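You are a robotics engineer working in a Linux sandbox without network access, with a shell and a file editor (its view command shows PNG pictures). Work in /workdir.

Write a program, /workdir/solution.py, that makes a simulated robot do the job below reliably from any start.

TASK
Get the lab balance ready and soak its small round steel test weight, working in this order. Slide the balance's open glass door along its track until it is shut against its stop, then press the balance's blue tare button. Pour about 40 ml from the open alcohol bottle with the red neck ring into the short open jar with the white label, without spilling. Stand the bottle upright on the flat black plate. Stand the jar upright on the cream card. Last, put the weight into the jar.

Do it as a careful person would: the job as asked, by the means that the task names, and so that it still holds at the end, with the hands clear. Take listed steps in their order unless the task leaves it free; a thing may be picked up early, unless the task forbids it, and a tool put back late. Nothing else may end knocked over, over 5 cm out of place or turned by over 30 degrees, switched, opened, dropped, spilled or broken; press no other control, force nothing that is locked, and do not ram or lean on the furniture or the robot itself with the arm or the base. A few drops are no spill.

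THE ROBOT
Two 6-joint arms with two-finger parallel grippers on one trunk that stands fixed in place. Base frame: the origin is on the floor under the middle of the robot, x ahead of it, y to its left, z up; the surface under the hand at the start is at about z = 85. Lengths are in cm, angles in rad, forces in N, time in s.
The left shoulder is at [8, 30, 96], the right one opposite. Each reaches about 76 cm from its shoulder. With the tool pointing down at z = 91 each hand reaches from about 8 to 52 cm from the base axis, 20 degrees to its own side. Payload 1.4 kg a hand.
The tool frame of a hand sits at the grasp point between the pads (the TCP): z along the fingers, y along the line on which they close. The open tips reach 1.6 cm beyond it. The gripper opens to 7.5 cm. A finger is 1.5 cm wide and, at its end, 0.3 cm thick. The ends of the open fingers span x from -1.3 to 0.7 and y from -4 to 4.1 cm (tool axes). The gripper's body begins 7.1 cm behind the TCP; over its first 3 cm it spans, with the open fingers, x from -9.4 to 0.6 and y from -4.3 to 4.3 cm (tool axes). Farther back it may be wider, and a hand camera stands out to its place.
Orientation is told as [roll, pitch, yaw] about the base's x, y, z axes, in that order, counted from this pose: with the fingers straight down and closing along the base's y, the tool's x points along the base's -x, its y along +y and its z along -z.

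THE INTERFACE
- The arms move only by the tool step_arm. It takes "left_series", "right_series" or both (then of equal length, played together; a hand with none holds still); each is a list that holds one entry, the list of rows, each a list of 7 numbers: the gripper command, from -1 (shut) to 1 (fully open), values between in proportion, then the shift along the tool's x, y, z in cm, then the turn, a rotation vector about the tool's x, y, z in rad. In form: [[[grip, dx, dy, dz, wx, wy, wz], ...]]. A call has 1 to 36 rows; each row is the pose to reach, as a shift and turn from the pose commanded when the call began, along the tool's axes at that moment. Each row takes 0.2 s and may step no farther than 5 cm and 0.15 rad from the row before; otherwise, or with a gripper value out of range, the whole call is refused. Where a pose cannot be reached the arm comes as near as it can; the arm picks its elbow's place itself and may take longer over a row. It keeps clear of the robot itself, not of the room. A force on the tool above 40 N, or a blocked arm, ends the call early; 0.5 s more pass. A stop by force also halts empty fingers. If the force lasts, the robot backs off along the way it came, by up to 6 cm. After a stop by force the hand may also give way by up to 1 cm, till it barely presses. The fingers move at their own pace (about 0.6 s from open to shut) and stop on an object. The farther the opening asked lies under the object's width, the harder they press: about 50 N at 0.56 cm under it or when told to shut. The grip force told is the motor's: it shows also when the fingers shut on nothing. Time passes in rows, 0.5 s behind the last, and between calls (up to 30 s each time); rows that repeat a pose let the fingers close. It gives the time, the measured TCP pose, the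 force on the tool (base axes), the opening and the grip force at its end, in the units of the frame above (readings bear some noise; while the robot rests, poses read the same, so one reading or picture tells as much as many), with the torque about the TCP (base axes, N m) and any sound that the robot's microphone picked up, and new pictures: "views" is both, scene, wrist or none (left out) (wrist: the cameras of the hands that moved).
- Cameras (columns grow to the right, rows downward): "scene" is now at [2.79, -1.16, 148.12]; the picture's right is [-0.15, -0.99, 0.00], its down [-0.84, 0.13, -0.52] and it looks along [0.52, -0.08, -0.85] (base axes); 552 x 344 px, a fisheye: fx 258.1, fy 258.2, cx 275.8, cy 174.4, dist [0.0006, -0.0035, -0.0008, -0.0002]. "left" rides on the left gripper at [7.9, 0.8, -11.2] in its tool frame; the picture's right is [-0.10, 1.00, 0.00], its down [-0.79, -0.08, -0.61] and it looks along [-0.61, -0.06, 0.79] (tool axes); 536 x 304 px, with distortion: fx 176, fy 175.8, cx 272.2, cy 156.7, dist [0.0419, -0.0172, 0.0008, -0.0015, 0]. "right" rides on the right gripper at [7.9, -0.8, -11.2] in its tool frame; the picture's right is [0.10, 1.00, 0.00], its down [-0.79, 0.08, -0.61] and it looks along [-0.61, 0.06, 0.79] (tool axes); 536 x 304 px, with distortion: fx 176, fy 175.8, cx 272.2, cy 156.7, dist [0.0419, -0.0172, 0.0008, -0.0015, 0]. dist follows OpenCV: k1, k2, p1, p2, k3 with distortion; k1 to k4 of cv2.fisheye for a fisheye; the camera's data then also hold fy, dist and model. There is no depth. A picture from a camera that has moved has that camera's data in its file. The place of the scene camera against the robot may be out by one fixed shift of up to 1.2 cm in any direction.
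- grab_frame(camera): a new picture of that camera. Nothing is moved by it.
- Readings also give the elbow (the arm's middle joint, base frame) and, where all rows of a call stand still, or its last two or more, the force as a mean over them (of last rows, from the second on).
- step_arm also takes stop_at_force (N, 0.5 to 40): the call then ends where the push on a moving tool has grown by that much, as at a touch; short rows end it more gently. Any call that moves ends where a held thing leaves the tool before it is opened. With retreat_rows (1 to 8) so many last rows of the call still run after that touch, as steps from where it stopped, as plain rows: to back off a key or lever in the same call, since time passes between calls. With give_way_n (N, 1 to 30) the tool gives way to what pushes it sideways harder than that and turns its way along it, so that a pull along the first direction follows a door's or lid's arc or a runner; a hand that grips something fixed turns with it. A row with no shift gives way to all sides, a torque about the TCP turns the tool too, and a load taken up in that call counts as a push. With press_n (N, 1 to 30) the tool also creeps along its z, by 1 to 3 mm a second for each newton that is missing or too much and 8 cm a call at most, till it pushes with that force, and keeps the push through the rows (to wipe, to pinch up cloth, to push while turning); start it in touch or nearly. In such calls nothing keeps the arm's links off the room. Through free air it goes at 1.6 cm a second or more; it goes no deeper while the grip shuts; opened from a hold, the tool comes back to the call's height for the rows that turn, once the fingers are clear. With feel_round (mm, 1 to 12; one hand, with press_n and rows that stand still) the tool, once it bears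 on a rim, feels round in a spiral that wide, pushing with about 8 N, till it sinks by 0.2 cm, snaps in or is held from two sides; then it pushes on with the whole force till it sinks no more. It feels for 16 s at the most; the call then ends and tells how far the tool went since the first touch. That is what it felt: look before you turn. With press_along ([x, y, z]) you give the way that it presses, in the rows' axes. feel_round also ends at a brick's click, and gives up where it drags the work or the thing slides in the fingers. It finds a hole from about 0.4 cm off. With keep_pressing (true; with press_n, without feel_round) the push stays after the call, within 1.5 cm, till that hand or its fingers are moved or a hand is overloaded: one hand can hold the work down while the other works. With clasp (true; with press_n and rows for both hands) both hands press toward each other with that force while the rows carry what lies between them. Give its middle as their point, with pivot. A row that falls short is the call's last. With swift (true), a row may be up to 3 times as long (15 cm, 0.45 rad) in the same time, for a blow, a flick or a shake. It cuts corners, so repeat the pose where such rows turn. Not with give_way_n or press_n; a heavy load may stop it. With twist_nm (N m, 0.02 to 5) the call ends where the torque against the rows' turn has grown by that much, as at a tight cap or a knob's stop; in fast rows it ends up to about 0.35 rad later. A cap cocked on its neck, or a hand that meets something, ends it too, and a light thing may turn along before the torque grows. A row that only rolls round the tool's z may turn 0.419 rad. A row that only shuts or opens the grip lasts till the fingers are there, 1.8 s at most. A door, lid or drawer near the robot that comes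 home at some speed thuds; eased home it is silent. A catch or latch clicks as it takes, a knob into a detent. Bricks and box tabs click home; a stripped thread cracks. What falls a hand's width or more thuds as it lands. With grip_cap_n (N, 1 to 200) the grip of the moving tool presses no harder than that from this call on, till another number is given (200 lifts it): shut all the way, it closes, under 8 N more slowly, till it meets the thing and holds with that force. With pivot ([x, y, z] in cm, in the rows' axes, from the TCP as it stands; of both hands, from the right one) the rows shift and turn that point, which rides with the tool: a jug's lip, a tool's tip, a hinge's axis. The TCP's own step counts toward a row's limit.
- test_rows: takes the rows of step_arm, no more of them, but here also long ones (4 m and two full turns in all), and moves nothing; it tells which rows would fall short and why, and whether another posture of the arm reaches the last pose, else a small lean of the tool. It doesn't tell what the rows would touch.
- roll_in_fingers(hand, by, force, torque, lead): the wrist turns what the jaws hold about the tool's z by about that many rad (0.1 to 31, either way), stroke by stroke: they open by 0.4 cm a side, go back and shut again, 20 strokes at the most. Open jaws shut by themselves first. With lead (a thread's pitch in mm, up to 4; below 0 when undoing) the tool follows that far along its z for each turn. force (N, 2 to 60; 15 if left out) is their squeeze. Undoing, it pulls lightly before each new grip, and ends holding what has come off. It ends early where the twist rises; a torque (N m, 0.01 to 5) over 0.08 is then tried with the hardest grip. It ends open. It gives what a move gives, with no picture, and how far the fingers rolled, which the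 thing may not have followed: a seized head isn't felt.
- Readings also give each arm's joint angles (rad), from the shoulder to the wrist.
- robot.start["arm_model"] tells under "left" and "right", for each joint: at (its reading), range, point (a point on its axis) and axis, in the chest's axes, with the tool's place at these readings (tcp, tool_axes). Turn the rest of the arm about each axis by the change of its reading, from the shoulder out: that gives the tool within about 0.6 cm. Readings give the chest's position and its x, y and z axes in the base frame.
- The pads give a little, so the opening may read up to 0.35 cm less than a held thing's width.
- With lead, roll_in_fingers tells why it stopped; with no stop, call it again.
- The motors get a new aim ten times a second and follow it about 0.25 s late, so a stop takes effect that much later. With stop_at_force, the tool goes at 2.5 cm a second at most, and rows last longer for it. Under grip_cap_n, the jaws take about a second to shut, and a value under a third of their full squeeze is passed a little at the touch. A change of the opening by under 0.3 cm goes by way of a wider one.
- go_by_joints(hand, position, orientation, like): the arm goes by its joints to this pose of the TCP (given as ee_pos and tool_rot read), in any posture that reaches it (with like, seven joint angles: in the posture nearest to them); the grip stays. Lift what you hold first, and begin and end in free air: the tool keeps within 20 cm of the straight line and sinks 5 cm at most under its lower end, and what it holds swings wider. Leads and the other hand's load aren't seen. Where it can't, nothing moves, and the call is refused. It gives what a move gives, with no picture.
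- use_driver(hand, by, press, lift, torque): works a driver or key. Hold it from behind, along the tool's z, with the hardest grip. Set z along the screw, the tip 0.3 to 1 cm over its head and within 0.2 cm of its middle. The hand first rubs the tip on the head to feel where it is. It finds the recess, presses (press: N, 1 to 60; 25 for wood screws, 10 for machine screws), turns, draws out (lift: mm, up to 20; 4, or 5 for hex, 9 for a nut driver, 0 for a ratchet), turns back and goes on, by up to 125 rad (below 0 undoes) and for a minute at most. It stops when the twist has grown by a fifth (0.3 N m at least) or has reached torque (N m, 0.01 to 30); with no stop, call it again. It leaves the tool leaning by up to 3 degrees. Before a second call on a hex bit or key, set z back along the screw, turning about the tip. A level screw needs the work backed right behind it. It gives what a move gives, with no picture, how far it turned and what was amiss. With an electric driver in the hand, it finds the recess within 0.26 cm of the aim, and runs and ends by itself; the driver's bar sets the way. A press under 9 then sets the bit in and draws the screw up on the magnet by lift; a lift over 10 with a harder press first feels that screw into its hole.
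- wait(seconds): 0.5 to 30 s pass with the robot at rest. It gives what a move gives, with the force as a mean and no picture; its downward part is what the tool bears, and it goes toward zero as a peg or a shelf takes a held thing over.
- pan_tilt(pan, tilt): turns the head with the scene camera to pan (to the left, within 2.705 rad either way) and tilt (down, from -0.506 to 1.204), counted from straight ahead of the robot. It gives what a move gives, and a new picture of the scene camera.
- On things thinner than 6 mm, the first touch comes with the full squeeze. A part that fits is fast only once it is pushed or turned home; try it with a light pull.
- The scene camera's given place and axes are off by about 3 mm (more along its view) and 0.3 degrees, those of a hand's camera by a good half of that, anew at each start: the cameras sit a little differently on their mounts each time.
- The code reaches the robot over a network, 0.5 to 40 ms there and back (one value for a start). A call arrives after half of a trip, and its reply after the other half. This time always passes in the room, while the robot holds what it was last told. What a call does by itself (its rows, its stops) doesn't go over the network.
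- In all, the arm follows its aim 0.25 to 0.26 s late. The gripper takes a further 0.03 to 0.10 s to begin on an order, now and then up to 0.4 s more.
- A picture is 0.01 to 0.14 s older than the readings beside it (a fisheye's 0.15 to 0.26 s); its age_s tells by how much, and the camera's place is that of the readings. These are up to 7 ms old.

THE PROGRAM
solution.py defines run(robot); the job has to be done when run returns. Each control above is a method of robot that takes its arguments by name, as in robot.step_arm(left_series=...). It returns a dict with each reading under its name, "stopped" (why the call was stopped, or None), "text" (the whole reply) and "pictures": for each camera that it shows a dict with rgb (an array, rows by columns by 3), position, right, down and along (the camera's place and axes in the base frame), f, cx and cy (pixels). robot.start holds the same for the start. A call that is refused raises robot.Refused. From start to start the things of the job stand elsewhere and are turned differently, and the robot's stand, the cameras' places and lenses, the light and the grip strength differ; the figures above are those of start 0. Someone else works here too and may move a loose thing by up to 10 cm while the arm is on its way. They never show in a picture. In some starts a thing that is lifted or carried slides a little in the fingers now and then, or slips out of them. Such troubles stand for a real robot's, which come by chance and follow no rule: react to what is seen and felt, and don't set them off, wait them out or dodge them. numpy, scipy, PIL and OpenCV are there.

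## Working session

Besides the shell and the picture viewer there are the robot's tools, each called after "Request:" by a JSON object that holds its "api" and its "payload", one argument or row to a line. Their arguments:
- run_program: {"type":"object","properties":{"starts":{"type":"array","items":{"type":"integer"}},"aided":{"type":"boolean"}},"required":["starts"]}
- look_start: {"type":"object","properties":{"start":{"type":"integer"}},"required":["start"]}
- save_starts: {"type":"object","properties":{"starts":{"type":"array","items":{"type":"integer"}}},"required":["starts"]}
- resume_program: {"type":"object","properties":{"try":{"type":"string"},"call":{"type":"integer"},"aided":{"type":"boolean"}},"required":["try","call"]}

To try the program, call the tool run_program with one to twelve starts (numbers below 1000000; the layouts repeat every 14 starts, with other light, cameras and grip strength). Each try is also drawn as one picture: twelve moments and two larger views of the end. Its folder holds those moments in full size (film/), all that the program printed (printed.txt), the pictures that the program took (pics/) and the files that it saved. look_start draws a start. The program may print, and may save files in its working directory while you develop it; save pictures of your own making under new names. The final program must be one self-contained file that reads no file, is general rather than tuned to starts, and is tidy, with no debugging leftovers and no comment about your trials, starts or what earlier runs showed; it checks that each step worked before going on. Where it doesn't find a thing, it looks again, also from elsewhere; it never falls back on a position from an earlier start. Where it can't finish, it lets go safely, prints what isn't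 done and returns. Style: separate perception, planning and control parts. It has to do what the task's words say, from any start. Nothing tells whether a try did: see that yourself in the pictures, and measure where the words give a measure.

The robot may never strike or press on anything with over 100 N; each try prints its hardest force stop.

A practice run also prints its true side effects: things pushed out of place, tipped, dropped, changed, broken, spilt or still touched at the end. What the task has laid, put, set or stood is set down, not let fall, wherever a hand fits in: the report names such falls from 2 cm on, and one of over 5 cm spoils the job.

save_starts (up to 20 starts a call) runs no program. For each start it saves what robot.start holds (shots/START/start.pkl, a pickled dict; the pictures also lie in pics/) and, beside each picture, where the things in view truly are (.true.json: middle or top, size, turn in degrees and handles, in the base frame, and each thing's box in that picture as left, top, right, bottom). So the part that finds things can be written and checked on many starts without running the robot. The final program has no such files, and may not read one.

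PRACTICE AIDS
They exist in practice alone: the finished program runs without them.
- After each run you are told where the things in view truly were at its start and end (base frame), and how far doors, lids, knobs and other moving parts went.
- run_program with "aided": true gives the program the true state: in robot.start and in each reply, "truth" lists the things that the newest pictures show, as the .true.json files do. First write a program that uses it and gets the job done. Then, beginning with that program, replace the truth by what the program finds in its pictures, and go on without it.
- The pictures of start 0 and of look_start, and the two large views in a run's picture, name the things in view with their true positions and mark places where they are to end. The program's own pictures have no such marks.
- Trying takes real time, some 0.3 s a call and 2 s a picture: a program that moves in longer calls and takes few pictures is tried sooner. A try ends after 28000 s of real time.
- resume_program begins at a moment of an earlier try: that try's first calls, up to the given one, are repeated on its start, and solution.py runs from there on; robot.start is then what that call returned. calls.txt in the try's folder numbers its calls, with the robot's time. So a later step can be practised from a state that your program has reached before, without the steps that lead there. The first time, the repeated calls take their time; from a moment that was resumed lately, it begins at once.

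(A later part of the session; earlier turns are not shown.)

Request:
{"api": "run_program", "payload": {
  "starts": [112,113,114,115,116,117,118,119,120,121,109,110],
  "aided": true
}}

```text
start 112: the program ran to its end; ended at 378 s after 207 calls; force stops 0; side effects: none; picture: runs/035_start112/film.png
truly, at the start (base frame, cm): lab balance side door middle [70.1, 0.9, 104.2], slid to 10.8 (shut 0.0, open 10.8); alcohol bottle middle [55.9, -15.9, 91.4], turned 14.0 degrees; nozzle tip jar middle [49.6, 17.3, 89.4], turned -38.0 degrees; black shim plate middle [48.3, -8.5, 85.1], turned -114.0 degrees; lot card middle [45.3, 6.9, 85.0], turned -70.0 degrees; test weight middle [43.1, 34.9, 86.8], turned 108.0 degrees; lab beaker middle [56.0, -25.0, 89.7], turned -90.0 degrees; nozzle tip middle [50.0, -46.0, 86.5], turned -90.0 degrees; sponge middle [61.0, -41.0, 86.6]; curing box cord middle [70.8, 44.4, 85.8]; lid middle [75.0, -25.0, 85.8], turned -90.0 degrees; curing box plug middle [75.8, 40.0, 90.2], turned -90.0 degrees; balance pan middle [73.6, 15.2, 94.3], turned -150.0 degrees; lab balance middle [72.3, 17.5, 100.5], turned -150.0 degrees; degreaser spray bottle middle [77.0, -47.0, 96.2], turned 110.0 degrees; pre-inked stamp middle [50.0, 70.0, 88.7], turned -90.0 degrees
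truly, at the end (base frame, cm): lab balance side door middle [64.7, 10.2, 104.2], slid to 0.0 (shut 0.0, open 10.8); lab balance tare button middle [62.4, 22.6, 91.1], slid to -0.0 (shut 0.0, open 0.2); alcohol bottle middle [48.6, -8.6, 91.7], turned 38.0 degrees; nozzle tip jar middle [45.2, 6.7, 89.4], turned -49.0 degrees; black shim plate middle [48.3, -8.5, 85.1], turned -114.0 degrees; lot card middle [45.3, 6.8, 85.0], turned -70.0 degrees; test weight middle [45.3, 7.0, 87.2], turned 74.0 degrees; nozzle tip middle [50.0, -46.0, 86.5], turned -90.0 degrees; nozzle tip middle [50.0, -43.0, 86.5], turned -90.0 degrees; nozzle tip middle [50.0, -40.0, 86.5], turned -90.0 degrees; nozzle tip middle [50.0, -37.0, 86.5], turned -90.0 degrees; pre-inked stamp middle [50.0, 70.0, 88.7], turned -90.0 degrees
truly, parts that move: lab balance side door slides from 0 (shut) to 108 (open) mm: 108 at the start, -0 to 108 on the way, 0 at the end; white print button slides from 0 (shut) to 4 (open) mm: -0 at the start, -0 to -0 on the way, -0 at the end; printer power switch turns from 0 (shut) to 90 (open) degrees: 90 at the start, 90 to 90 on the way, 90 at the end; lab balance tare button slides from 0 (shut) to 2 (open) mm: -0 at the start, -0 to 2 on the way, -0 at the end; purple start button slides from 0 (shut) to 4 (open) mm: -0 at the start, -0 to -0 on the way, -0 at the end; curing box drawer slides from 0 (shut) to 160 (open) mm: 0 at the start, 0 to 0 on the way, 0 at the end
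109   POUR (True, array([49.75, 17.26, 85.  ])) 2.06 28.74 73.74 2.3 tilt 81.29
calls 207 pics 83 cpu 120

start 113: the program ran to its end; ended at 396 s after 218 calls; force stops 0; side effects: none; picture: runs/035_start113/film.png
truly, at the start (base frame, cm): lab balance side door middle [75.1, -4.1, 104.2], slid to 10.8 (shut 0.0, open 10.8); alcohol bottle middle [66.4, -15.8, 91.4], turned 99.0 degrees; nozzle tip jar middle [58.0, 14.0, 89.4], turned -90.0 degrees; black shim plate middle [51.9, -16.8, 85.1], turned -112.0 degrees; lot card middle [48.7, 9.3, 85.0], turned -80.0 degrees; test weight middle [50.7, 29.8, 86.8], turned -45.0 degrees; lab beaker middle [61.0, -30.0, 89.7], turned -90.0 degrees; nozzle tip middle [55.0, -48.0, 86.5], turned -90.0 degrees; nozzle tip middle [55.0, -51.0, 86.5], turned -90.0 degrees; sponge middle [66.0, -46.0, 86.6]; curing box cord middle [75.8, 39.4, 85.8]; pre-inked stamp middle [55.0, 65.0, 88.7], turned -90.0 degrees; curing box plug middle [80.8, 35.0, 90.2], turned -90.0 degrees; lid middle [80.0, -30.0, 85.8], turned -90.0 degrees; balance pan middle [78.6, 10.2, 94.3], turned -150.0 degrees
truly, at the end (base frame, cm): lab balance side door middle [69.7, 5.2, 104.2], slid to 0.0 (shut 0.0, open 10.8); lab balance tare button middle [67.4, 17.6, 91.1], slid to -0.0 (shut 0.0, open 0.2); alcohol bottle middle [52.3, -16.9, 91.7], turned 97.0 degrees; nozzle tip jar middle [48.6, 9.3, 89.4], turned -90.0 degrees; black shim plate middle [51.9, -16.8, 85.1], turned -112.0 degrees; lot card middle [48.7, 9.3, 85.0], turned -80.0 degrees; test weight middle [48.5, 9.2, 87.2], turned -71.0 degrees; nozzle tip middle [55.0, -51.0, 86.5], turned -90.0 degrees; nozzle tip middle [55.0, -48.0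, 86.5], turned -90.0 degrees; nozzle tip middle [55.0, -45.0, 86.5], turned -90.0 degrees; nozzle tip middle [55.0, -42.0, 86.5], turned -90.0 degrees; pre-inked stamp middle [55.0, 65.0, 88.7], turned -90.0 degrees
truly, parts that move: lab balance side door slides from 0 (shut) to 108 (open) mm: 108 at the start, -0 to 108 on the way, 0 at the end; white print button slides from 0 (shut) to 4 (open) mm: -0 at the start, -0 to -0 on the way, -0 at the end; printer power switch turns from 0 (shut) to 90 (open) degrees: 90 at the start, 90 to 90 on the way, 90 at the end; lab balance tare button slides from 0 (shut) to 2 (open) mm: -0 at the start, -0 to 2 on the way, -0 at the end; purple start button slides from 0 (shut) to 4 (open) mm: -0 at the start, -0 to -0 on the way, -0 at the end; curing box drawer slides from 0 (shut) to 160 (open) mm: 0 at the start, 0 to 0 on the way, 0 at the end; degreaser spray bottle trigger turns from 0 (shut) to 20 (open) degrees: -0 at the start, -0 to -0 on the way, -0 at the end
108   POUR (True, array([58.01, 13.97, 85.  ])) 0.59 55.24 120.24 3.3 tilt 81.2
calls 218 pics 83 cpu 115

start 114: the program ran to its end; ended at 414 s after 228 calls; force stops 0; side effects: none; picture: runs/035_start114/film.png
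truly, at the start (base frame, cm): lab balance side door middle [75.1, -9.1, 104.2], slid to 10.8 (shut 0.0, open 10.8); lab balance tare button middle [67.4, 12.6, 91.1], slid to -0.0 (shut 0.0, open 0.2); alcohol bottle middle [66.1, -24.0, 91.4], turned -95.0 degrees; nozzle tip jar middle [51.5, 14.0, 89.4], turned -101.0 degrees; black shim plate middle [56.1, -25.7, 85.1], turned -171.0 degrees; lot card middle [50.4, -4.1, 85.0], turned 5.0 degrees; test weight middle [53.5, 26.1, 86.8], turned -176.0 degrees; lab beaker middle [61.0, -35.0, 89.7], turned -90.0 degrees; nozzle tip middle [55.0, -47.0, 86.5], turned -90.0 degrees; nozzle tip middle [55.0, -50.0, 86.5], turned -90.0 degrees; nozzle tip middle [55.0, -53.0, 86.5], turned -90.0 degrees; nozzle tip middle [55.0, -56.0, 86.5], turned -90.0 degrees; pre-inked stamp middle [55.0, 60.0, 88.7], turned -90.0 degrees; sponge middle [66.0, -51.0, 86.6]; curing box cord middle [75.8, 34.4, 85.8]; curing box plug middle [80.8, 30.0, 90.2], turned -90.0 degrees
truly, at the end (base frame, cm): lab balance side door middle [69.7, 0.2, 104.2], slid to 0.0 (shut 0.0, open 10.8); lab balance tare button middle [67.4, 12.6, 91.1], slid to -0.0 (shut 0.0, open 0.2); alcohol bottle middle [56.5, -25.7, 91.7], turned -69.0 degrees; nozzle tip jar middle [50.3, -4.1, 89.4], turned -118.0 degrees; black shim plate middle [56.1, -25.7, 85.1], turned -171.0 degrees; lot card middle [50.4, -4.1, 85.0], turned 5.0 degrees; test weight middle [50.1, -3.8, 87.2], turned 151.0 degrees; nozzle tip middle [55.0, -50.0, 86.5], turned -90.0 degrees; nozzle tip middle [55.0, -53.0, 86.5], turned -90.0 degrees; nozzle tip middle [55.0, -47.0, 86.5], turned -90.0 degrees; pre-inked stamp middle [55.0, 60.0, 88.7], turned -90.0 degrees
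truly, parts that move: lab balance side door slides from 0 (shut) to 108 (open) mm: 108 at the start, -0 to 108 on the way, 0 at the end; lab balance tare button slides from 0 (shut) to 2 (open) mm: -0 at the start, -0 to 2 on the way, -0 at the end; white print button slides from 0 (shut) to 4 (open) mm: -0 at the start, -0 to -0 on the way, -0 at the end; printer power switch turns from 0 (shut) to 90 (open) degrees: 90 at the start, 90 to 90 on the way, 90 at the end; purple start button slides from 0 (shut) to 4 (open) mm: -0 at the start, -0 to -0 on the way, -0 at the end; curing box drawer slides from 0 (shut) to 160 (open) mm: 0 at the start, 0 to 0 on the way, 0 at the end; curing time dial turns from 0 (shut) to 180 (open) degrees: 0 at the start, 0 to 0 on the way, 0 at the end
102   POUR (True, array([51.7 , 13.97, 85.  ])) 2.04 58.79 113.79 2.8 tilt 81.2
calls 228 pics 90 cpu 126

start 115: the program ran to its end; ended at 415 s after 232 calls; force stops 0; side effects: none; picture: runs/035_start115/film.png
truly, at the start (base frame, cm): lab balance side door middle [70.1, 0.9, 104.2], slid to 10.8 (shut 0.0, open 10.8); alcohol bottle middle [48.9, -6.6, 91.4], turned 63.0 degrees; nozzle tip jar middle [45.5, 17.4, 89.4], turned -99.0 degrees; black shim plate middle [45.4, -20.8, 85.1], turned -138.0 degrees; lot card middle [45.1, 5.7, 85.0], turned 50.0 degrees; test weight middle [43.7, 37.2, 86.8], turned -104.0 degrees; lab beaker middle [56.0, -25.0, 89.7], turned -90.0 degrees; nozzle tip middle [50.0, -46.0, 86.5], turned -90.0 degrees; sponge middle [61.0, -41.0, 86.6]; curing box cord middle [70.8, 44.4, 85.8]; lid middle [75.0, -25.0, 85.8], turned -90.0 degrees; curing box plug middle [75.8, 40.0, 90.2], turned -90.0 degrees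; balance pan middle [73.6, 15.2, 94.3], turned -150.0 degrees; lab balance middle [72.3, 17.5, 100.5], turned -150.0 degrees; degreaser spray bottle middle [77.0, -47.0, 96.2], turned 110.0 degrees; pre-inked stamp middle [50.0, 70.0, 88.7], turned -90.0 degrees
truly, at the end (base frame, cm): lab balance side door middle [64.7, 10.2, 104.2], slid to 0.0 (shut 0.0, open 10.8); lab balance tare button middle [62.4, 22.6, 91.1], slid to -0.0 (shut 0.0, open 0.2); alcohol bottle middle [45.7, -20.7, 91.7], turned 48.0 degrees; nozzle tip jar middle [45.2, 5.6, 89.4], turned -112.0 degrees; black shim plate middle [45.4, -20.8, 85.1], turned -138.0 degrees; lot card middle [45.1, 5.7, 85.0], turned 50.0 degrees; test weight middle [45.1, 5.0, 87.2], turned -133.0 degrees; nozzle tip middle [50.0, -46.0, 86.5], turned -90.0 degrees; nozzle tip middle [50.0, -43.0, 86.5], turned -90.0 degrees; nozzle tip middle [50.0, -40.0, 86.5], turned -90.0 degrees; nozzle tip middle [50.0, -37.0, 86.5], turned -90.0 degrees; pre-inked stamp middle [50.0, 70.0, 88.7], turned -90.0 degrees
truly, parts that move: lab balance side door slides from 0 (shut) to 108 (open) mm: 108 at the start, -0 to 108 on the way, 0 at the end; white print button slides from 0 (shut) to 4 (open) mm: -0 at the start, -0 to -0 on the way, -0 at the end; printer power switch turns from 0 (shut) to 90 (open) degrees: 90 at the start, 90 to 90 on the way, 90 at the end; lab balance tare button slides from 0 (shut) to 2 (open) mm: -0 at the start, -0 to 2 on the way, -0 at the end; purple start button slides from 0 (shut) to 4 (open) mm: -0 at the start, -0 to -0 on the way, -0 at the end; curing box drawer slides from 0 (shut) to 160 (open) mm: 0 at the start, 0 to 0 on the way, 0 at the end; degreaser spray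 bottle trigger turns from 0 (shut) to 20 (open) degrees: -0 at the start, -0 to -0 on the way, -0 at the end
107   POUR (True, array([45.62, 17.3 , 85.  ])) 2.13 80.02 125.02 2.3 tilt 81.3
calls 232 pics 90 cpu 126

start 116: the program ran to its end; ended at 440 s after 255 calls; force stops 0; side effects: none; picture: runs/035_start116/film.png
truly, at the start (base frame, cm): lab balance side door middle [75.1, 5.9, 104.2], slid to 10.8 (shut 0.0, open 10.8); alcohol bottle middle [63.8, -10.8, 91.4], turned -30.0 degrees; nozzle tip jar middle [50.5, 32.3, 89.4], turned -52.0 degrees; black shim plate middle [56.5, -4.2, 85.1], turned -155.0 degrees; lot card middle [50.4, 7.2, 85.0], turned 175.0 degrees; nozzle tip middle [55.0, -32.0, 86.5], turned -90.0 degrees; nozzle tip middle [55.0, -35.0, 86.5], turned -90.0 degrees; nozzle tip middle [55.0, -38.0, 86.5], turned -90.0 degrees; lab beaker middle [61.0, -20.0, 89.7], turned -90.0 degrees; sponge middle [66.0, -36.0, 86.6]; lid middle [80.0, -20.0, 85.8], turned -90.0 degrees; degreaser spray bottle middle [82.0, -42.0, 96.2], turned 110.0 degrees
truly, at the end (base frame, cm): lab balance side door middle [69.7, 15.2, 104.2], slid to 0.0 (shut 0.0, open 10.8); lab balance tare button middle [67.4, 27.6, 91.1], slid to -0.0 (shut 0.0, open 0.2); alcohol bottle middle [56.9, -4.5, 91.7], turned -29.0 degrees; nozzle tip jar middle [50.5, 7.2, 89.4], turned -83.0 degrees; black shim plate middle [56.5, -4.2, 85.1], turned -155.0 degrees; lot card middle [50.4, 7.2, 85.0], turned 175.0 degrees; test weight middle [51.1, 7.5, 87.2], turned -133.0 degrees; nozzle tip middle [55.0, -41.0, 86.5], turned -90.0 degrees; nozzle tip middle [55.0, -38.0, 86.5], turned -90.0 degrees; nozzle tip middle [55.0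, -35.0, 86.5], turned -90.0 degrees
truly, parts that move: lab balance side door slides from 0 (shut) to 108 (open) mm: 108 at the start, -0 to 108 on the way, 0 at the end; lab balance tare button slides from 0 (shut) to 2 (open) mm: -0 at the start, -0 to 2 on the way, -0 at the end; white print button slides from 0 (shut) to 4 (open) mm: -0 at the start, -0 to -0 on the way, -0 at the end; printer power switch turns from 0 (shut) to 90 (open) degrees: 90 at the start, 90 to 90 on the way, 90 at the end; curing box drawer slides from 0 (shut) to 160 (open) mm: 0 at the start, 0 to 0 on the way, 0 at the end
117   POUR (True, array([50.61, 32.77, 85.  ])) 2.06 48.59 93.59 2.3 tilt 81.53
calls 255 pics 102 cpu 133

start 117: the program ran to its end; ended at 555 s after 307 calls; force stops 0; side effects: none; picture: runs/035_start117/film.png
truly, at the start (base frame, cm): lab balance side door middle [75.1, -4.1, 104.2], slid to 10.8 (shut 0.0, open 10.8); lab balance tare button middle [67.4, 17.6, 91.1], slid to -0.0 (shut 0.0, open 0.2); alcohol bottle middle [66.3, -16.6, 91.4], turned 157.0 degrees; nozzle tip jar middle [53.7, 11.8, 89.4], turned 158.0 degrees; black shim plate middle [56.2, -20.2, 85.1], turned 154.0 degrees; lot card middle [55.0, 2.0, 85.0], turned -90.0 degrees; test weight middle [49.4, 26.0, 86.8], turned 64.0 degrees; lab beaker middle [61.0, -30.0, 89.7], turned -90.0 degrees; nozzle tip middle [55.0, -48.0, 86.5], turned -90.0 degrees; nozzle tip middle [55.0, -51.0, 86.5], turned -90.0 degrees; sponge middle [66.0, -46.0, 86.6]; curing box cord middle [75.8, 39.4, 85.8]; pre-inked stamp middle [55.0, 65.0, 88.7], turned -90.0 degrees; lid middle [80.0, -30.0, 85.8], turned -90.0 degrees; curing box plug middle [80.8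, 35.0, 90.2], turned -90.0 degrees; balance pan middle [78.6, 10.2, 94.3], turned -150.0 degrees
truly, at the end (base frame, cm): lab balance side door middle [69.7, 5.2, 104.2], slid to 0.0 (shut 0.0, open 10.8); lab balance tare button middle [67.4, 17.6, 91.1], slid to -0.0 (shut 0.0, open 0.2); alcohol bottle middle [56.6, -20.2, 91.7], turned 157.0 degrees; nozzle tip jar middle [54.5, 2.3, 89.4], turned 142.0 degrees; black shim plate middle [56.2, -20.2, 85.1], turned 154.0 degrees; lot card middle [54.6, 2.3, 85.0], turned -90.0 degrees; nozzle tip middle [55.0, -51.0, 86.5], turned -90.0 degrees; nozzle tip middle [55.0, -48.0, 86.5], turned -90.0 degrees; nozzle tip middle [55.0, -45.0, 86.5], turned -90.0 degrees; nozzle tip middle [55.0, -42.0, 86.5], turned -90.0 degrees; pre-inked stamp middle [55.0, 65.0, 88.7], turned -90.0 degrees
truly, parts that move: lab balance side door slides from 0 (shut) to 108 (open) mm: 108 at the start, -0 to 108 on the way, 0 at the end; lab balance tare button slides from 0 (shut) to 2 (open) mm: -0 at the start, -0 to 2 on the way, -0 at the end; printer power switch turns from 0 (shut) to 90 (open) degrees: 90 at the start, 90 to 90 on the way, 90 at the end; white print button slides from 0 (shut) to 4 (open) mm: -0 at the start, -0 to -0 on the way, -0 at the end; purple start button slides from 0 (shut) to 4 (open) mm: -0 at the start, -0 to -0 on the way, -0 at the end; curing box drawer slides from 0 (shut) to 160 (open) mm: 0 at the start, 0 to 0 on the way, 0 at the end
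recovered
139   POUR (True, array([53.95, 11.8 , 85.  ])) 1.98 56.07 111.07 2.8 tilt 81.14
262   find jar left True [55.1   1.94 85.03] [ 55.11 -17.86  85.  ] 0.0 [0.51 0.66]
271   find jar right True [ 55.09 -17.84  85.  ] [54.05  2.93 85.  ] 0.0 [0.67 0.69]
calls 307 pics 124 cpu 168

start 118: the program ran to its end; ended at 480 s after 262 calls; force stops 0; side effects: none; picture: runs/035_start118/film.png
truly, at the start (base frame, cm): lab balance side door middle [75.1, -4.1, 104.2], slid to 10.8 (shut 0.0, open 10.8); lab balance tare button middle [67.4, 17.6, 91.1], slid to -0.0 (shut 0.0, open 0.2); alcohol bottle middle [60.1, -12.3, 91.4], turned -18.0 degrees; nozzle tip jar middle [53.1, 12.0, 89.4], turned 67.0 degrees; black shim plate middle [56.8, -17.3, 85.1], turned 157.0 degrees; lot card middle [49.4, 1.6, 85.0], turned 78.0 degrees; test weight middle [55.4, 29.5, 86.8], turned -42.0 degrees; lab beaker middle [61.0, -30.0, 89.7], turned -90.0 degrees; nozzle tip middle [55.0, -48.0, 86.5], turned -90.0 degrees; nozzle tip middle [55.0, -51.0, 86.5], turned -90.0 degrees; sponge middle [66.0, -46.0, 86.6]; curing box cord middle [75.8, 39.4, 85.8]; pre-inked stamp middle [55.0, 65.0, 88.7], turned -90.0 degrees; lid middle [80.0, -30.0, 85.8], turned -90.0 degrees; curing box plug middle [80.8, 35.0, 90.2], turned -90.0 degrees; balance pan middle [78.6, 10.2, 94.3], turned -150.0 degrees
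truly, at the end (base frame, cm): lab balance side door middle [69.7, 5.2, 104.2], slid to 0.0 (shut 0.0, open 10.8); lab balance tare button middle [67.4, 17.6, 91.1], slid to -0.0 (shut 0.0, open 0.2); alcohol bottle middle [57.3, -17.3, 91.7], turned -23.0 degrees; nozzle tip jar middle [48.3, 1.2, 89.4], turned 51.0 degrees; black shim plate middle [56.7, -17.4, 85.1], turned 157.0 degrees; lot card middle [48.5, 0.9, 85.0], turned 78.0 degrees; test weight middle [48.0, 1.4, 87.2], turned -77.0 degrees; nozzle tip middle [55.0, -51.0, 86.5], turned -90.0 degrees; nozzle tip middle [55.0, -48.0, 86.5], turned -90.0 degrees; nozzle tip middle [55.0, -45.0, 86.5], turned -90.0 degrees; nozzle tip middle [55.0, -42.0, 86.5], turned -90.0 degrees; pre-inked stamp middle [55.0, 65.0, 88.7], turned -90.0 degrees
truly, parts that move: lab balance side door slides from 0 (shut) to 108 (open) mm: 108 at the start, -0 to 108 on the way, 0 at the end; lab balance tare button slides from 0 (shut) to 2 (open) mm: -0 at the start, -0 to 2 on the way, -0 at the end; printer power switch turns from 0 (shut) to 90 (open) degrees: 90 at the start, 90 to 90 on the way, 90 at the end; white print button slides from 0 (shut) to 4 (open) mm: -0 at the start, -0 to -0 on the way, -0 at the end; purple start button slides from 0 (shut) to 4 (open) mm: -0 at the start, -0 to -0 on the way, -0 at the end; curing box drawer slides from 0 (shut) to 160 (open) mm: 0 at the start, 0 to 0 on the way, 0 at the end; curing time dial turns from 0 (shut) to 180 (open) degrees: 0 at the start, 0 to 0 on the way, 0 at the end
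109   POUR (True, array([53.12, 12.  , 85.  ])) 2.1 56.72 111.72 2.8 tilt 81.17
recovered
recovered
calls 262 pics 100 cpu 140

start 119: the program ran to its end; ended at 510 s after 287 calls; force stops 0; side effects: none; picture: runs/035_start119/film.png
truly, at the start (base frame, cm): lab balance side door middle [75.1, -14.1, 104.2], slid to 10.8 (shut 0.0, open 10.8); lab balance tare button middle [67.4, 7.6, 91.1], slid to -0.0 (shut 0.0, open 0.2); alcohol bottle middle [59.5, -27.9, 91.4], turned 87.0 degrees; nozzle tip jar middle [48.1, 3.0, 89.4], turned -170.0 degrees; black shim plate middle [50.1, -29.6, 85.1], turned 47.0 degrees; lot card middle [51.3, -14.5, 85.0], turned -106.0 degrees; test weight middle [51.2, 16.9, 86.8], turned 105.0 degrees; lab beaker middle [61.0, -40.0, 89.7], turned -90.0 degrees; nozzle tip middle [55.0, -52.0, 86.5], turned -90.0 degrees; nozzle tip middle [55.0, -55.0, 86.5], turned -90.0 degrees; pre-inked stamp middle [55.0, 55.0, 88.7], turned -90.0 degrees; nozzle tip middle [55.0, -58.0, 86.5], turned -90.0 degrees; nozzle tip middle [55.0, -61.0, 86.5], turned -90.0 degrees; curing box cord middle [75.8, 29.4, 85.8]; sponge middle [66.0, -56.0, 86.6]; curing box plug middle [80.8, 25.0, 90.2], turned -90.0 degrees
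truly, at the end (base frame, cm): lab balance side door middle [69.7, -4.8, 104.2], slid to 0.0 (shut 0.0, open 10.8); lab balance tare button middle [67.4, 7.6, 91.1], slid to -0.0 (shut 0.0, open 0.2); alcohol bottle middle [50.2, -29.8, 91.7], turned 82.0 degrees; nozzle tip jar middle [51.5, -14.5, 89.4], turned 170.0 degrees; black shim plate middle [50.1, -29.6, 85.1], turned 47.0 degrees; lot card middle [52.1, -14.9, 85.0], turned -110.0 degrees; pre-inked stamp middle [55.0, 55.0, 88.7], turned -90.0 degrees; nozzle tip middle [55.0, -52.0, 86.5], turned -90.0 degrees; nozzle tip middle [55.0, -55.0, 86.5], turned -90.0 degrees
truly, parts that move: lab balance side door slides from 0 (shut) to 108 (open) mm: 108 at the start, -0 to 108 on the way, 0 at the end; lab balance tare button slides from 0 (shut) to 2 (open) mm: -0 at the start, -0 to 2 on the way, -0 at the end; white print button slides from 0 (shut) to 4 (open) mm: -0 at the start, -0 to -0 on the way, -0 at the end; printer power switch turns from 0 (shut) to 90 (open) degrees: 90 at the start, 90 to 90 on the way, 90 at the end; purple start button slides from 0 (shut) to 4 (open) mm: -0 at the start, -0 to -0 on the way, -0 at the end; curing box drawer slides from 0 (shut) to 160 (open) mm: 0 at the start, 0 to 0 on the way, 0 at the end
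110   POUR (True, array([48.11,  3.13, 85.  ])) 2.25 68.13 113.13 2.3 tilt 81.06
252   find jar scene True [ 51.46 -14.35  85.03] [ 53.5  -15.22  85.  ] 0.0 [0.68 1.  ]
calls 287 pics 115 cpu 154

start 120: the program ran to its end; ended at 440 s after 244 calls; force stops 0; side effects: none; picture: runs/035_start120/film.png
truly, at the start (base frame, cm): lab balance side door middle [75.1, 0.9, 104.2], slid to 10.8 (shut 0.0, open 10.8); alcohol bottle middle [65.8, -11.1, 91.4], turned -122.0 degrees; nozzle tip jar middle [53.9, 18.6, 89.4], turned -47.0 degrees; black shim plate middle [50.7, -13.8, 85.1], turned -32.0 degrees; lot card middle [50.1, 7.3, 85.0], turned -157.0 degrees; nozzle tip middle [55.0, -37.0, 86.5], turned -90.0 degrees; lab beaker middle [61.0, -25.0, 89.7], turned -90.0 degrees; nozzle tip middle [55.0, -46.0, 86.5], turned -90.0 degrees; sponge middle [66.0, -41.0, 86.6]; curing box cord middle [75.8, 44.4, 85.8]; lid middle [80.0, -25.0, 85.8], turned -90.0 degrees; curing box plug middle [80.8, 40.0, 90.2], turned -90.0 degrees; balance pan middle [78.6, 15.2, 94.3], turned -150.0 degrees; pre-inked stamp middle [55.0, 70.0, 88.7], turned -90.0 degrees; lab balance middle [77.3, 17.5, 100.5], turned -150.0 degrees
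truly, at the end (base frame, cm): lab balance side door middle [69.7, 10.2, 104.2], slid to 0.0 (shut 0.0, open 10.8); lab balance tare button middle [67.4, 22.6, 91.1], slid to -0.0 (shut 0.0, open 0.2); alcohol bottle middle [50.8, -13.7, 91.7], turned -112.0 degrees; nozzle tip jar middle [50.2, 7.2, 89.4], turned -61.0 degrees; black shim plate middle [50.7, -13.8, 85.1], turned -32.0 degrees; lot card middle [50.1, 7.3, 85.0], turned -157.0 degrees; test weight middle [50.3, 7.1, 87.2], turned -102.0 degrees; nozzle tip middle [55.0, -46.0, 86.5], turned -90.0 degrees; nozzle tip middle [55.0, -43.0, 86.5], turned -90.0 degrees; nozzle tip middle [55.0, -40.0, 86.5], turned -90.0 degrees; nozzle tip middle [55.0, -37.0, 86.5], turned -90.0 degrees; pre-inked stamp middle [55.0, 70.0, 88.7], turned -90.0 degrees
truly, parts that move: lab balance side door slides from 0 (shut) to 108 (open) mm: 108 at the start, -0 to 108 on the way, 0 at the end; white print button slides from 0 (shut) to 4 (open) mm: -0 at the start, -0 to -0 on the way, -0 at the end; printer power switch turns from 0 (shut) to 90 (open) degrees: 90 at the start, 90 to 90 on the way, 90 at the end; lab balance tare button slides from 0 (shut) to 2 (open) mm: -0 at the start, -0 to 2 on the way, -0 at the end; purple start button slides from 0 (shut) to 4 (open) mm: -0 at the start, -0 to -0 on the way, -0 at the end; curing box drawer slides from 0 (shut) to 160 (open) mm: 0 at the start, 0 to 0 on the way, 0 at the end
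121   POUR (True, array([54.32, 18.46, 85.  ])) 1.03 60.11 125.11 3.3 tilt 81.2
calls 244 pics 92 cpu 129

start 121: the program ran to its end; ended at 376 s after 210 calls; force stops 0; side effects: none; picture: runs/035_start121/film.png
truly, at the start (base frame, cm): lab balance side door middle [70.1, 0.9, 104.2], slid to 10.8 (shut 0.0, open 10.8); alcohol bottle middle [60.2, -9.1, 91.4], turned -13.0 degrees; nozzle tip jar middle [50.3, 20.7, 89.4], turned 7.0 degrees; black shim plate middle [58.7, -3.0, 85.1], turned -155.0 degrees; lot card middle [45.7, 9.3, 85.0], turned -4.0 degrees; test weight middle [50.8, 32.0, 86.8], turned -88.0 degrees; nozzle tip middle [50.0, -43.0, 86.5], turned -90.0 degrees; lab beaker middle [56.0, -25.0, 89.7], turned -90.0 degrees; nozzle tip middle [50.0, -46.0, 86.5], turned -90.0 degrees; sponge middle [61.0, -41.0, 86.6]; curing box cord middle [70.8, 44.4, 85.8]; lid middle [75.0, -25.0, 85.8], turned -90.0 degrees; curing box plug middle [75.8, 40.0, 90.2], turned -90.0 degrees; balance pan middle [73.6, 15.2, 94.3], turned -150.0 degrees; lab balance middle [72.3, 17.5, 100.5], turned -150.0 degrees; degreaser spray bottle middle [77.0, -47.0, 96.2], turned 110.0 degrees
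truly, at the end (base frame, cm): lab balance side door middle [64.7, 10.2, 104.2], slid to 0.0 (shut 0.0, open 10.8); lab balance tare button middle [62.4, 22.6, 91.1], slid to -0.0 (shut 0.0, open 0.2); alcohol bottle middle [59.1, -3.2, 91.7], turned -16.0 degrees; nozzle tip jar middle [45.9, 9.3, 89.4], turned -7.0 degrees; black shim plate middle [58.7, -3.0, 85.1], turned -155.0 degrees; lot card middle [45.7, 9.3, 85.0], turned -4.0 degrees; test weight middle [45.8, 9.2, 87.2], turned -111.0 degrees; nozzle tip middle [50.0, -46.0, 86.5], turned -90.0 degrees; nozzle tip middle [50.0, -43.0, 86.5], turned -90.0 degrees; nozzle tip middle [50.0, -40.0, 86.5], turned -90.0 degrees; nozzle tip middle [50.0, -37.0, 86.5], turned -90.0 degrees; pre-inked stamp middle [50.0, 70.0, 88.7], turned -90.0 degrees
truly, parts that move: lab balance side door slides from 0 (shut) to 108 (open) mm: 108 at the start, -0 to 108 on the way, 0 at the end; white print button slides from 0 (shut) to 4 (open) mm: -0 at the start, -0 to -0 on the way, -0 at the end; printer power switch turns from 0 (shut) to 90 (open) degrees: 90 at the start, 90 to 90 on the way, 90 at the end; lab balance tare button slides from 0 (shut) to 2 (open) mm: -0 at the start, -0 to 2 on the way, -0 at the end; purple start button slides from 0 (shut) to 4 (open) mm: -0 at the start, -0 to -0 on the way, -0 at the end; curing box drawer slides from 0 (shut) to 160 (open) mm: 0 at the start, 0 to 0 on the way, 0 at the end
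 26 !! shut_door/_push_door:2241 None ['heard: thud']
106   POUR (True, array([50.53, 20.94, 85.  ])) 2.07 33.48 78.48 2.3 tilt 81.14
calls 210 pics 82 cpu 113

start 109: the program ran to its end; ended at 472 s after 266 calls; force stops 0; side effects: none; picture: runs/035_start109/film.png
truly, at the start (base frame, cm): lab balance side door middle [75.1, 5.9, 104.2], slid to 10.8 (shut 0.0, open 10.8); alcohol bottle middle [66.1, -10.3, 91.4], turned 131.0 degrees; nozzle tip jar middle [51.0, 25.3, 89.4], turned 151.0 degrees; black shim plate middle [49.0, -12.5, 85.1], turned -36.0 degrees; lot card middle [52.2, 9.5, 85.0], turned 175.0 degrees; test weight middle [50.8, 46.0, 86.8], turned 51.0 degrees; nozzle tip middle [55.0, -32.0, 86.5], turned -90.0 degrees; nozzle tip middle [55.0, -35.0, 86.5], turned -90.0 degrees; nozzle tip middle [55.0, -38.0, 86.5], turned -90.0 degrees; nozzle tip middle [55.0, -41.0, 86.5], turned -90.0 degrees; lab beaker middle [61.0, -20.0, 89.7], turned -90.0 degrees; sponge middle [66.0, -36.0, 86.6]; lid middle [80.0, -20.0, 85.8], turned -90.0 degrees; degreaser spray bottle middle [82.0, -42.0, 96.2], turned 110.0 degrees
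truly, at the end (base frame, cm): lab balance side door middle [69.7, 15.2, 104.2], slid to 0.0 (shut 0.0, open 10.8); lab balance tare button middle [67.4, 27.6, 91.1], slid to -0.0 (shut 0.0, open 0.2); alcohol bottle middle [49.3, -12.9, 91.7], turned 120.0 degrees; nozzle tip jar middle [52.0, 9.7, 89.4], turned 132.0 degrees; black shim plate middle [49.0, -12.5, 85.1], turned -36.0 degrees; lot card middle [52.2, 9.5, 85.0], turned 175.0 degrees; test weight middle [52.0, 9.6, 87.2], turned 1.0 degrees; nozzle tip middle [55.0, -41.0, 86.5], turned -90.0 degrees; nozzle tip middle [55.0, -38.0, 86.5], turned -90.0 degrees; nozzle tip middle [55.0, -35.0, 86.5], turned -90.0 degrees; nozzle tip middle [55.0, -32.0, 86.5], turned -90.0 degrees
truly, parts that move: lab balance side door slides from 0 (shut) to 108 (open) mm: 108 at the start, -0 to 108 on the way, 0 at the end; lab balance tare button slides from 0 (shut) to 2 (open) mm: -0 at the start, -0 to 2 on the way, -0 at the end; printer power switch turns from 0 (shut) to 90 (open) degrees: 90 at the start, 90 to 90 on the way, 90 at the end; white print button slides from 0 (shut) to 4 (open) mm: -0 at the start, -0 to -0 on the way, -0 at the end; curing box drawer slides from 0 (shut) to 160 (open) mm: 0 at the start, 0 to 0 on the way, 0 at the end; curing time dial turns from 0 (shut) to 180 (open) degrees: 0 at the start, 0 to 0 on the way, 0 at the end; purple start button slides from 0 (shut) to 4 (open) mm: -0 at the start, -0 to -0 on the way, -0 at the end
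120   POUR (True, array([51.32, 25.29, 85.  ])) 1.63 39.09 84.09 2.8 tilt 81.48
215 !! soak/_dip:2383/travel/_carry stopped in row 13 (left hand): the held thing left the tool; the commanded pose is now the measured one ['stopped in row 13 (left hand): the held thing left the too
219   find weight scene True [56.64 33.73 85.  ] [55.14 36.16 86.2 ] 1.2 [0.78 1.  ]
recovered
222   find weight left True [55.04 36.27 86.2 ] [56.13 36.69 85.  ] 0.0 [0.89 1.  ]
222   INSPECT False [56.13 36.69 -0.52] [([55.9, 36.8, 86.8], 31.0, 0)]
calls 266 pics 101 cpu 140

start 110: the program ran to its end; ended at 434 s after 236 calls; force stops 0; side effects: none; picture: runs/035_start110/film.png
truly, at the start (base frame, cm): lab balance side door middle [80.1, -9.1, 104.2], slid to 10.8 (shut 0.0, open 10.8); lab balance tare button middle [72.4, 12.6, 91.1], slid to -0.0 (shut 0.0, open 0.2); alcohol bottle middle [71.2, -21.9, 91.4], turned 10.0 degrees; nozzle tip jar middle [55.4, 14.3, 89.4], turned -89.0 degrees; black shim plate middle [57.9, -22.6, 85.1], turned 172.0 degrees; lot card middle [58.4, -2.8, 85.0], turned -107.0 degrees; test weight middle [61.5, 26.0, 86.8], turned 177.0 degrees; nozzle tip middle [60.0, -47.0, 86.5], turned -90.0 degrees; lab beaker middle [66.0, -35.0, 89.7], turned -90.0 degrees; nozzle tip middle [60.0, -50.0, 86.5], turned -90.0 degrees; nozzle tip middle [60.0, -53.0, 86.5], turned -90.0 degrees; nozzle tip middle [60.0, -56.0, 86.5], turned -90.0 degrees; pre-inked stamp middle [60.0, 60.0, 88.7], turned -90.0 degrees; sponge middle [71.0, -51.0, 86.6]; curing box cord middle [80.8, 34.4, 85.8]
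truly, at the end (base frame, cm): lab balance side door middle [74.7, 0.2, 104.2], slid to 0.0 (shut 0.0, open 10.8); lab balance tare button middle [72.4, 12.6, 91.1], slid to -0.0 (shut 0.0, open 0.2); alcohol bottle middle [58.3, -22.7, 91.7], turned 14.0 degrees; nozzle tip jar middle [58.6, -2.8, 89.4], turned -104.0 degrees; black shim plate middle [57.9, -22.6, 85.1], turned 172.0 degrees; lot card middle [58.4, -2.8, 85.0], turned -107.0 degrees; test weight middle [58.8, -3.0, 87.2], turned 152.0 degrees; nozzle tip middle [60.0, -50.0, 86.5], turned -90.0 degrees; nozzle tip middle [60.0, -53.0, 86.5], turned -90.0 degrees; nozzle tip middle [60.0, -47.0, 86.5], turned -90.0 degrees; pre-inked stamp middle [60.0, 60.0, 88.7], turned -90.0 degrees
truly, parts that move: lab balance side door slides from 0 (shut) to 108 (open) mm: 108 at the start, -0 to 108 on the way, 0 at the end; lab balance tare button slides from 0 (shut) to 2 (open) mm: -0 at the start, -0 to 2 on the way, -0 at the end; printer power switch turns from 0 (shut) to 90 (open) degrees: 90 at the start, 90 to 90 on the way, 90 at the end; white print button slides from 0 (shut) to 4 (open) mm: -0 at the start, -0 to -0 on the way, -0 at the end; purple start button slides from 0 (shut) to 4 (open) mm: -0 at the start, -0 to -0 on the way, -0 at the end; curing box drawer slides from 0 (shut) to 160 (open) mm: 0 at the start, 0 to 0 on the way, 0 at the end; curing time dial turns from 0 (shut) to 180 (open) degrees: 0 at the start, 0 to 0 on the way, 0 at the end
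114   POUR (True, array([55.43, 14.28, 85.  ])) 1.45 56.75 121.75 3.3 tilt 81.35
calls 236 pics 93 cpu 134
```

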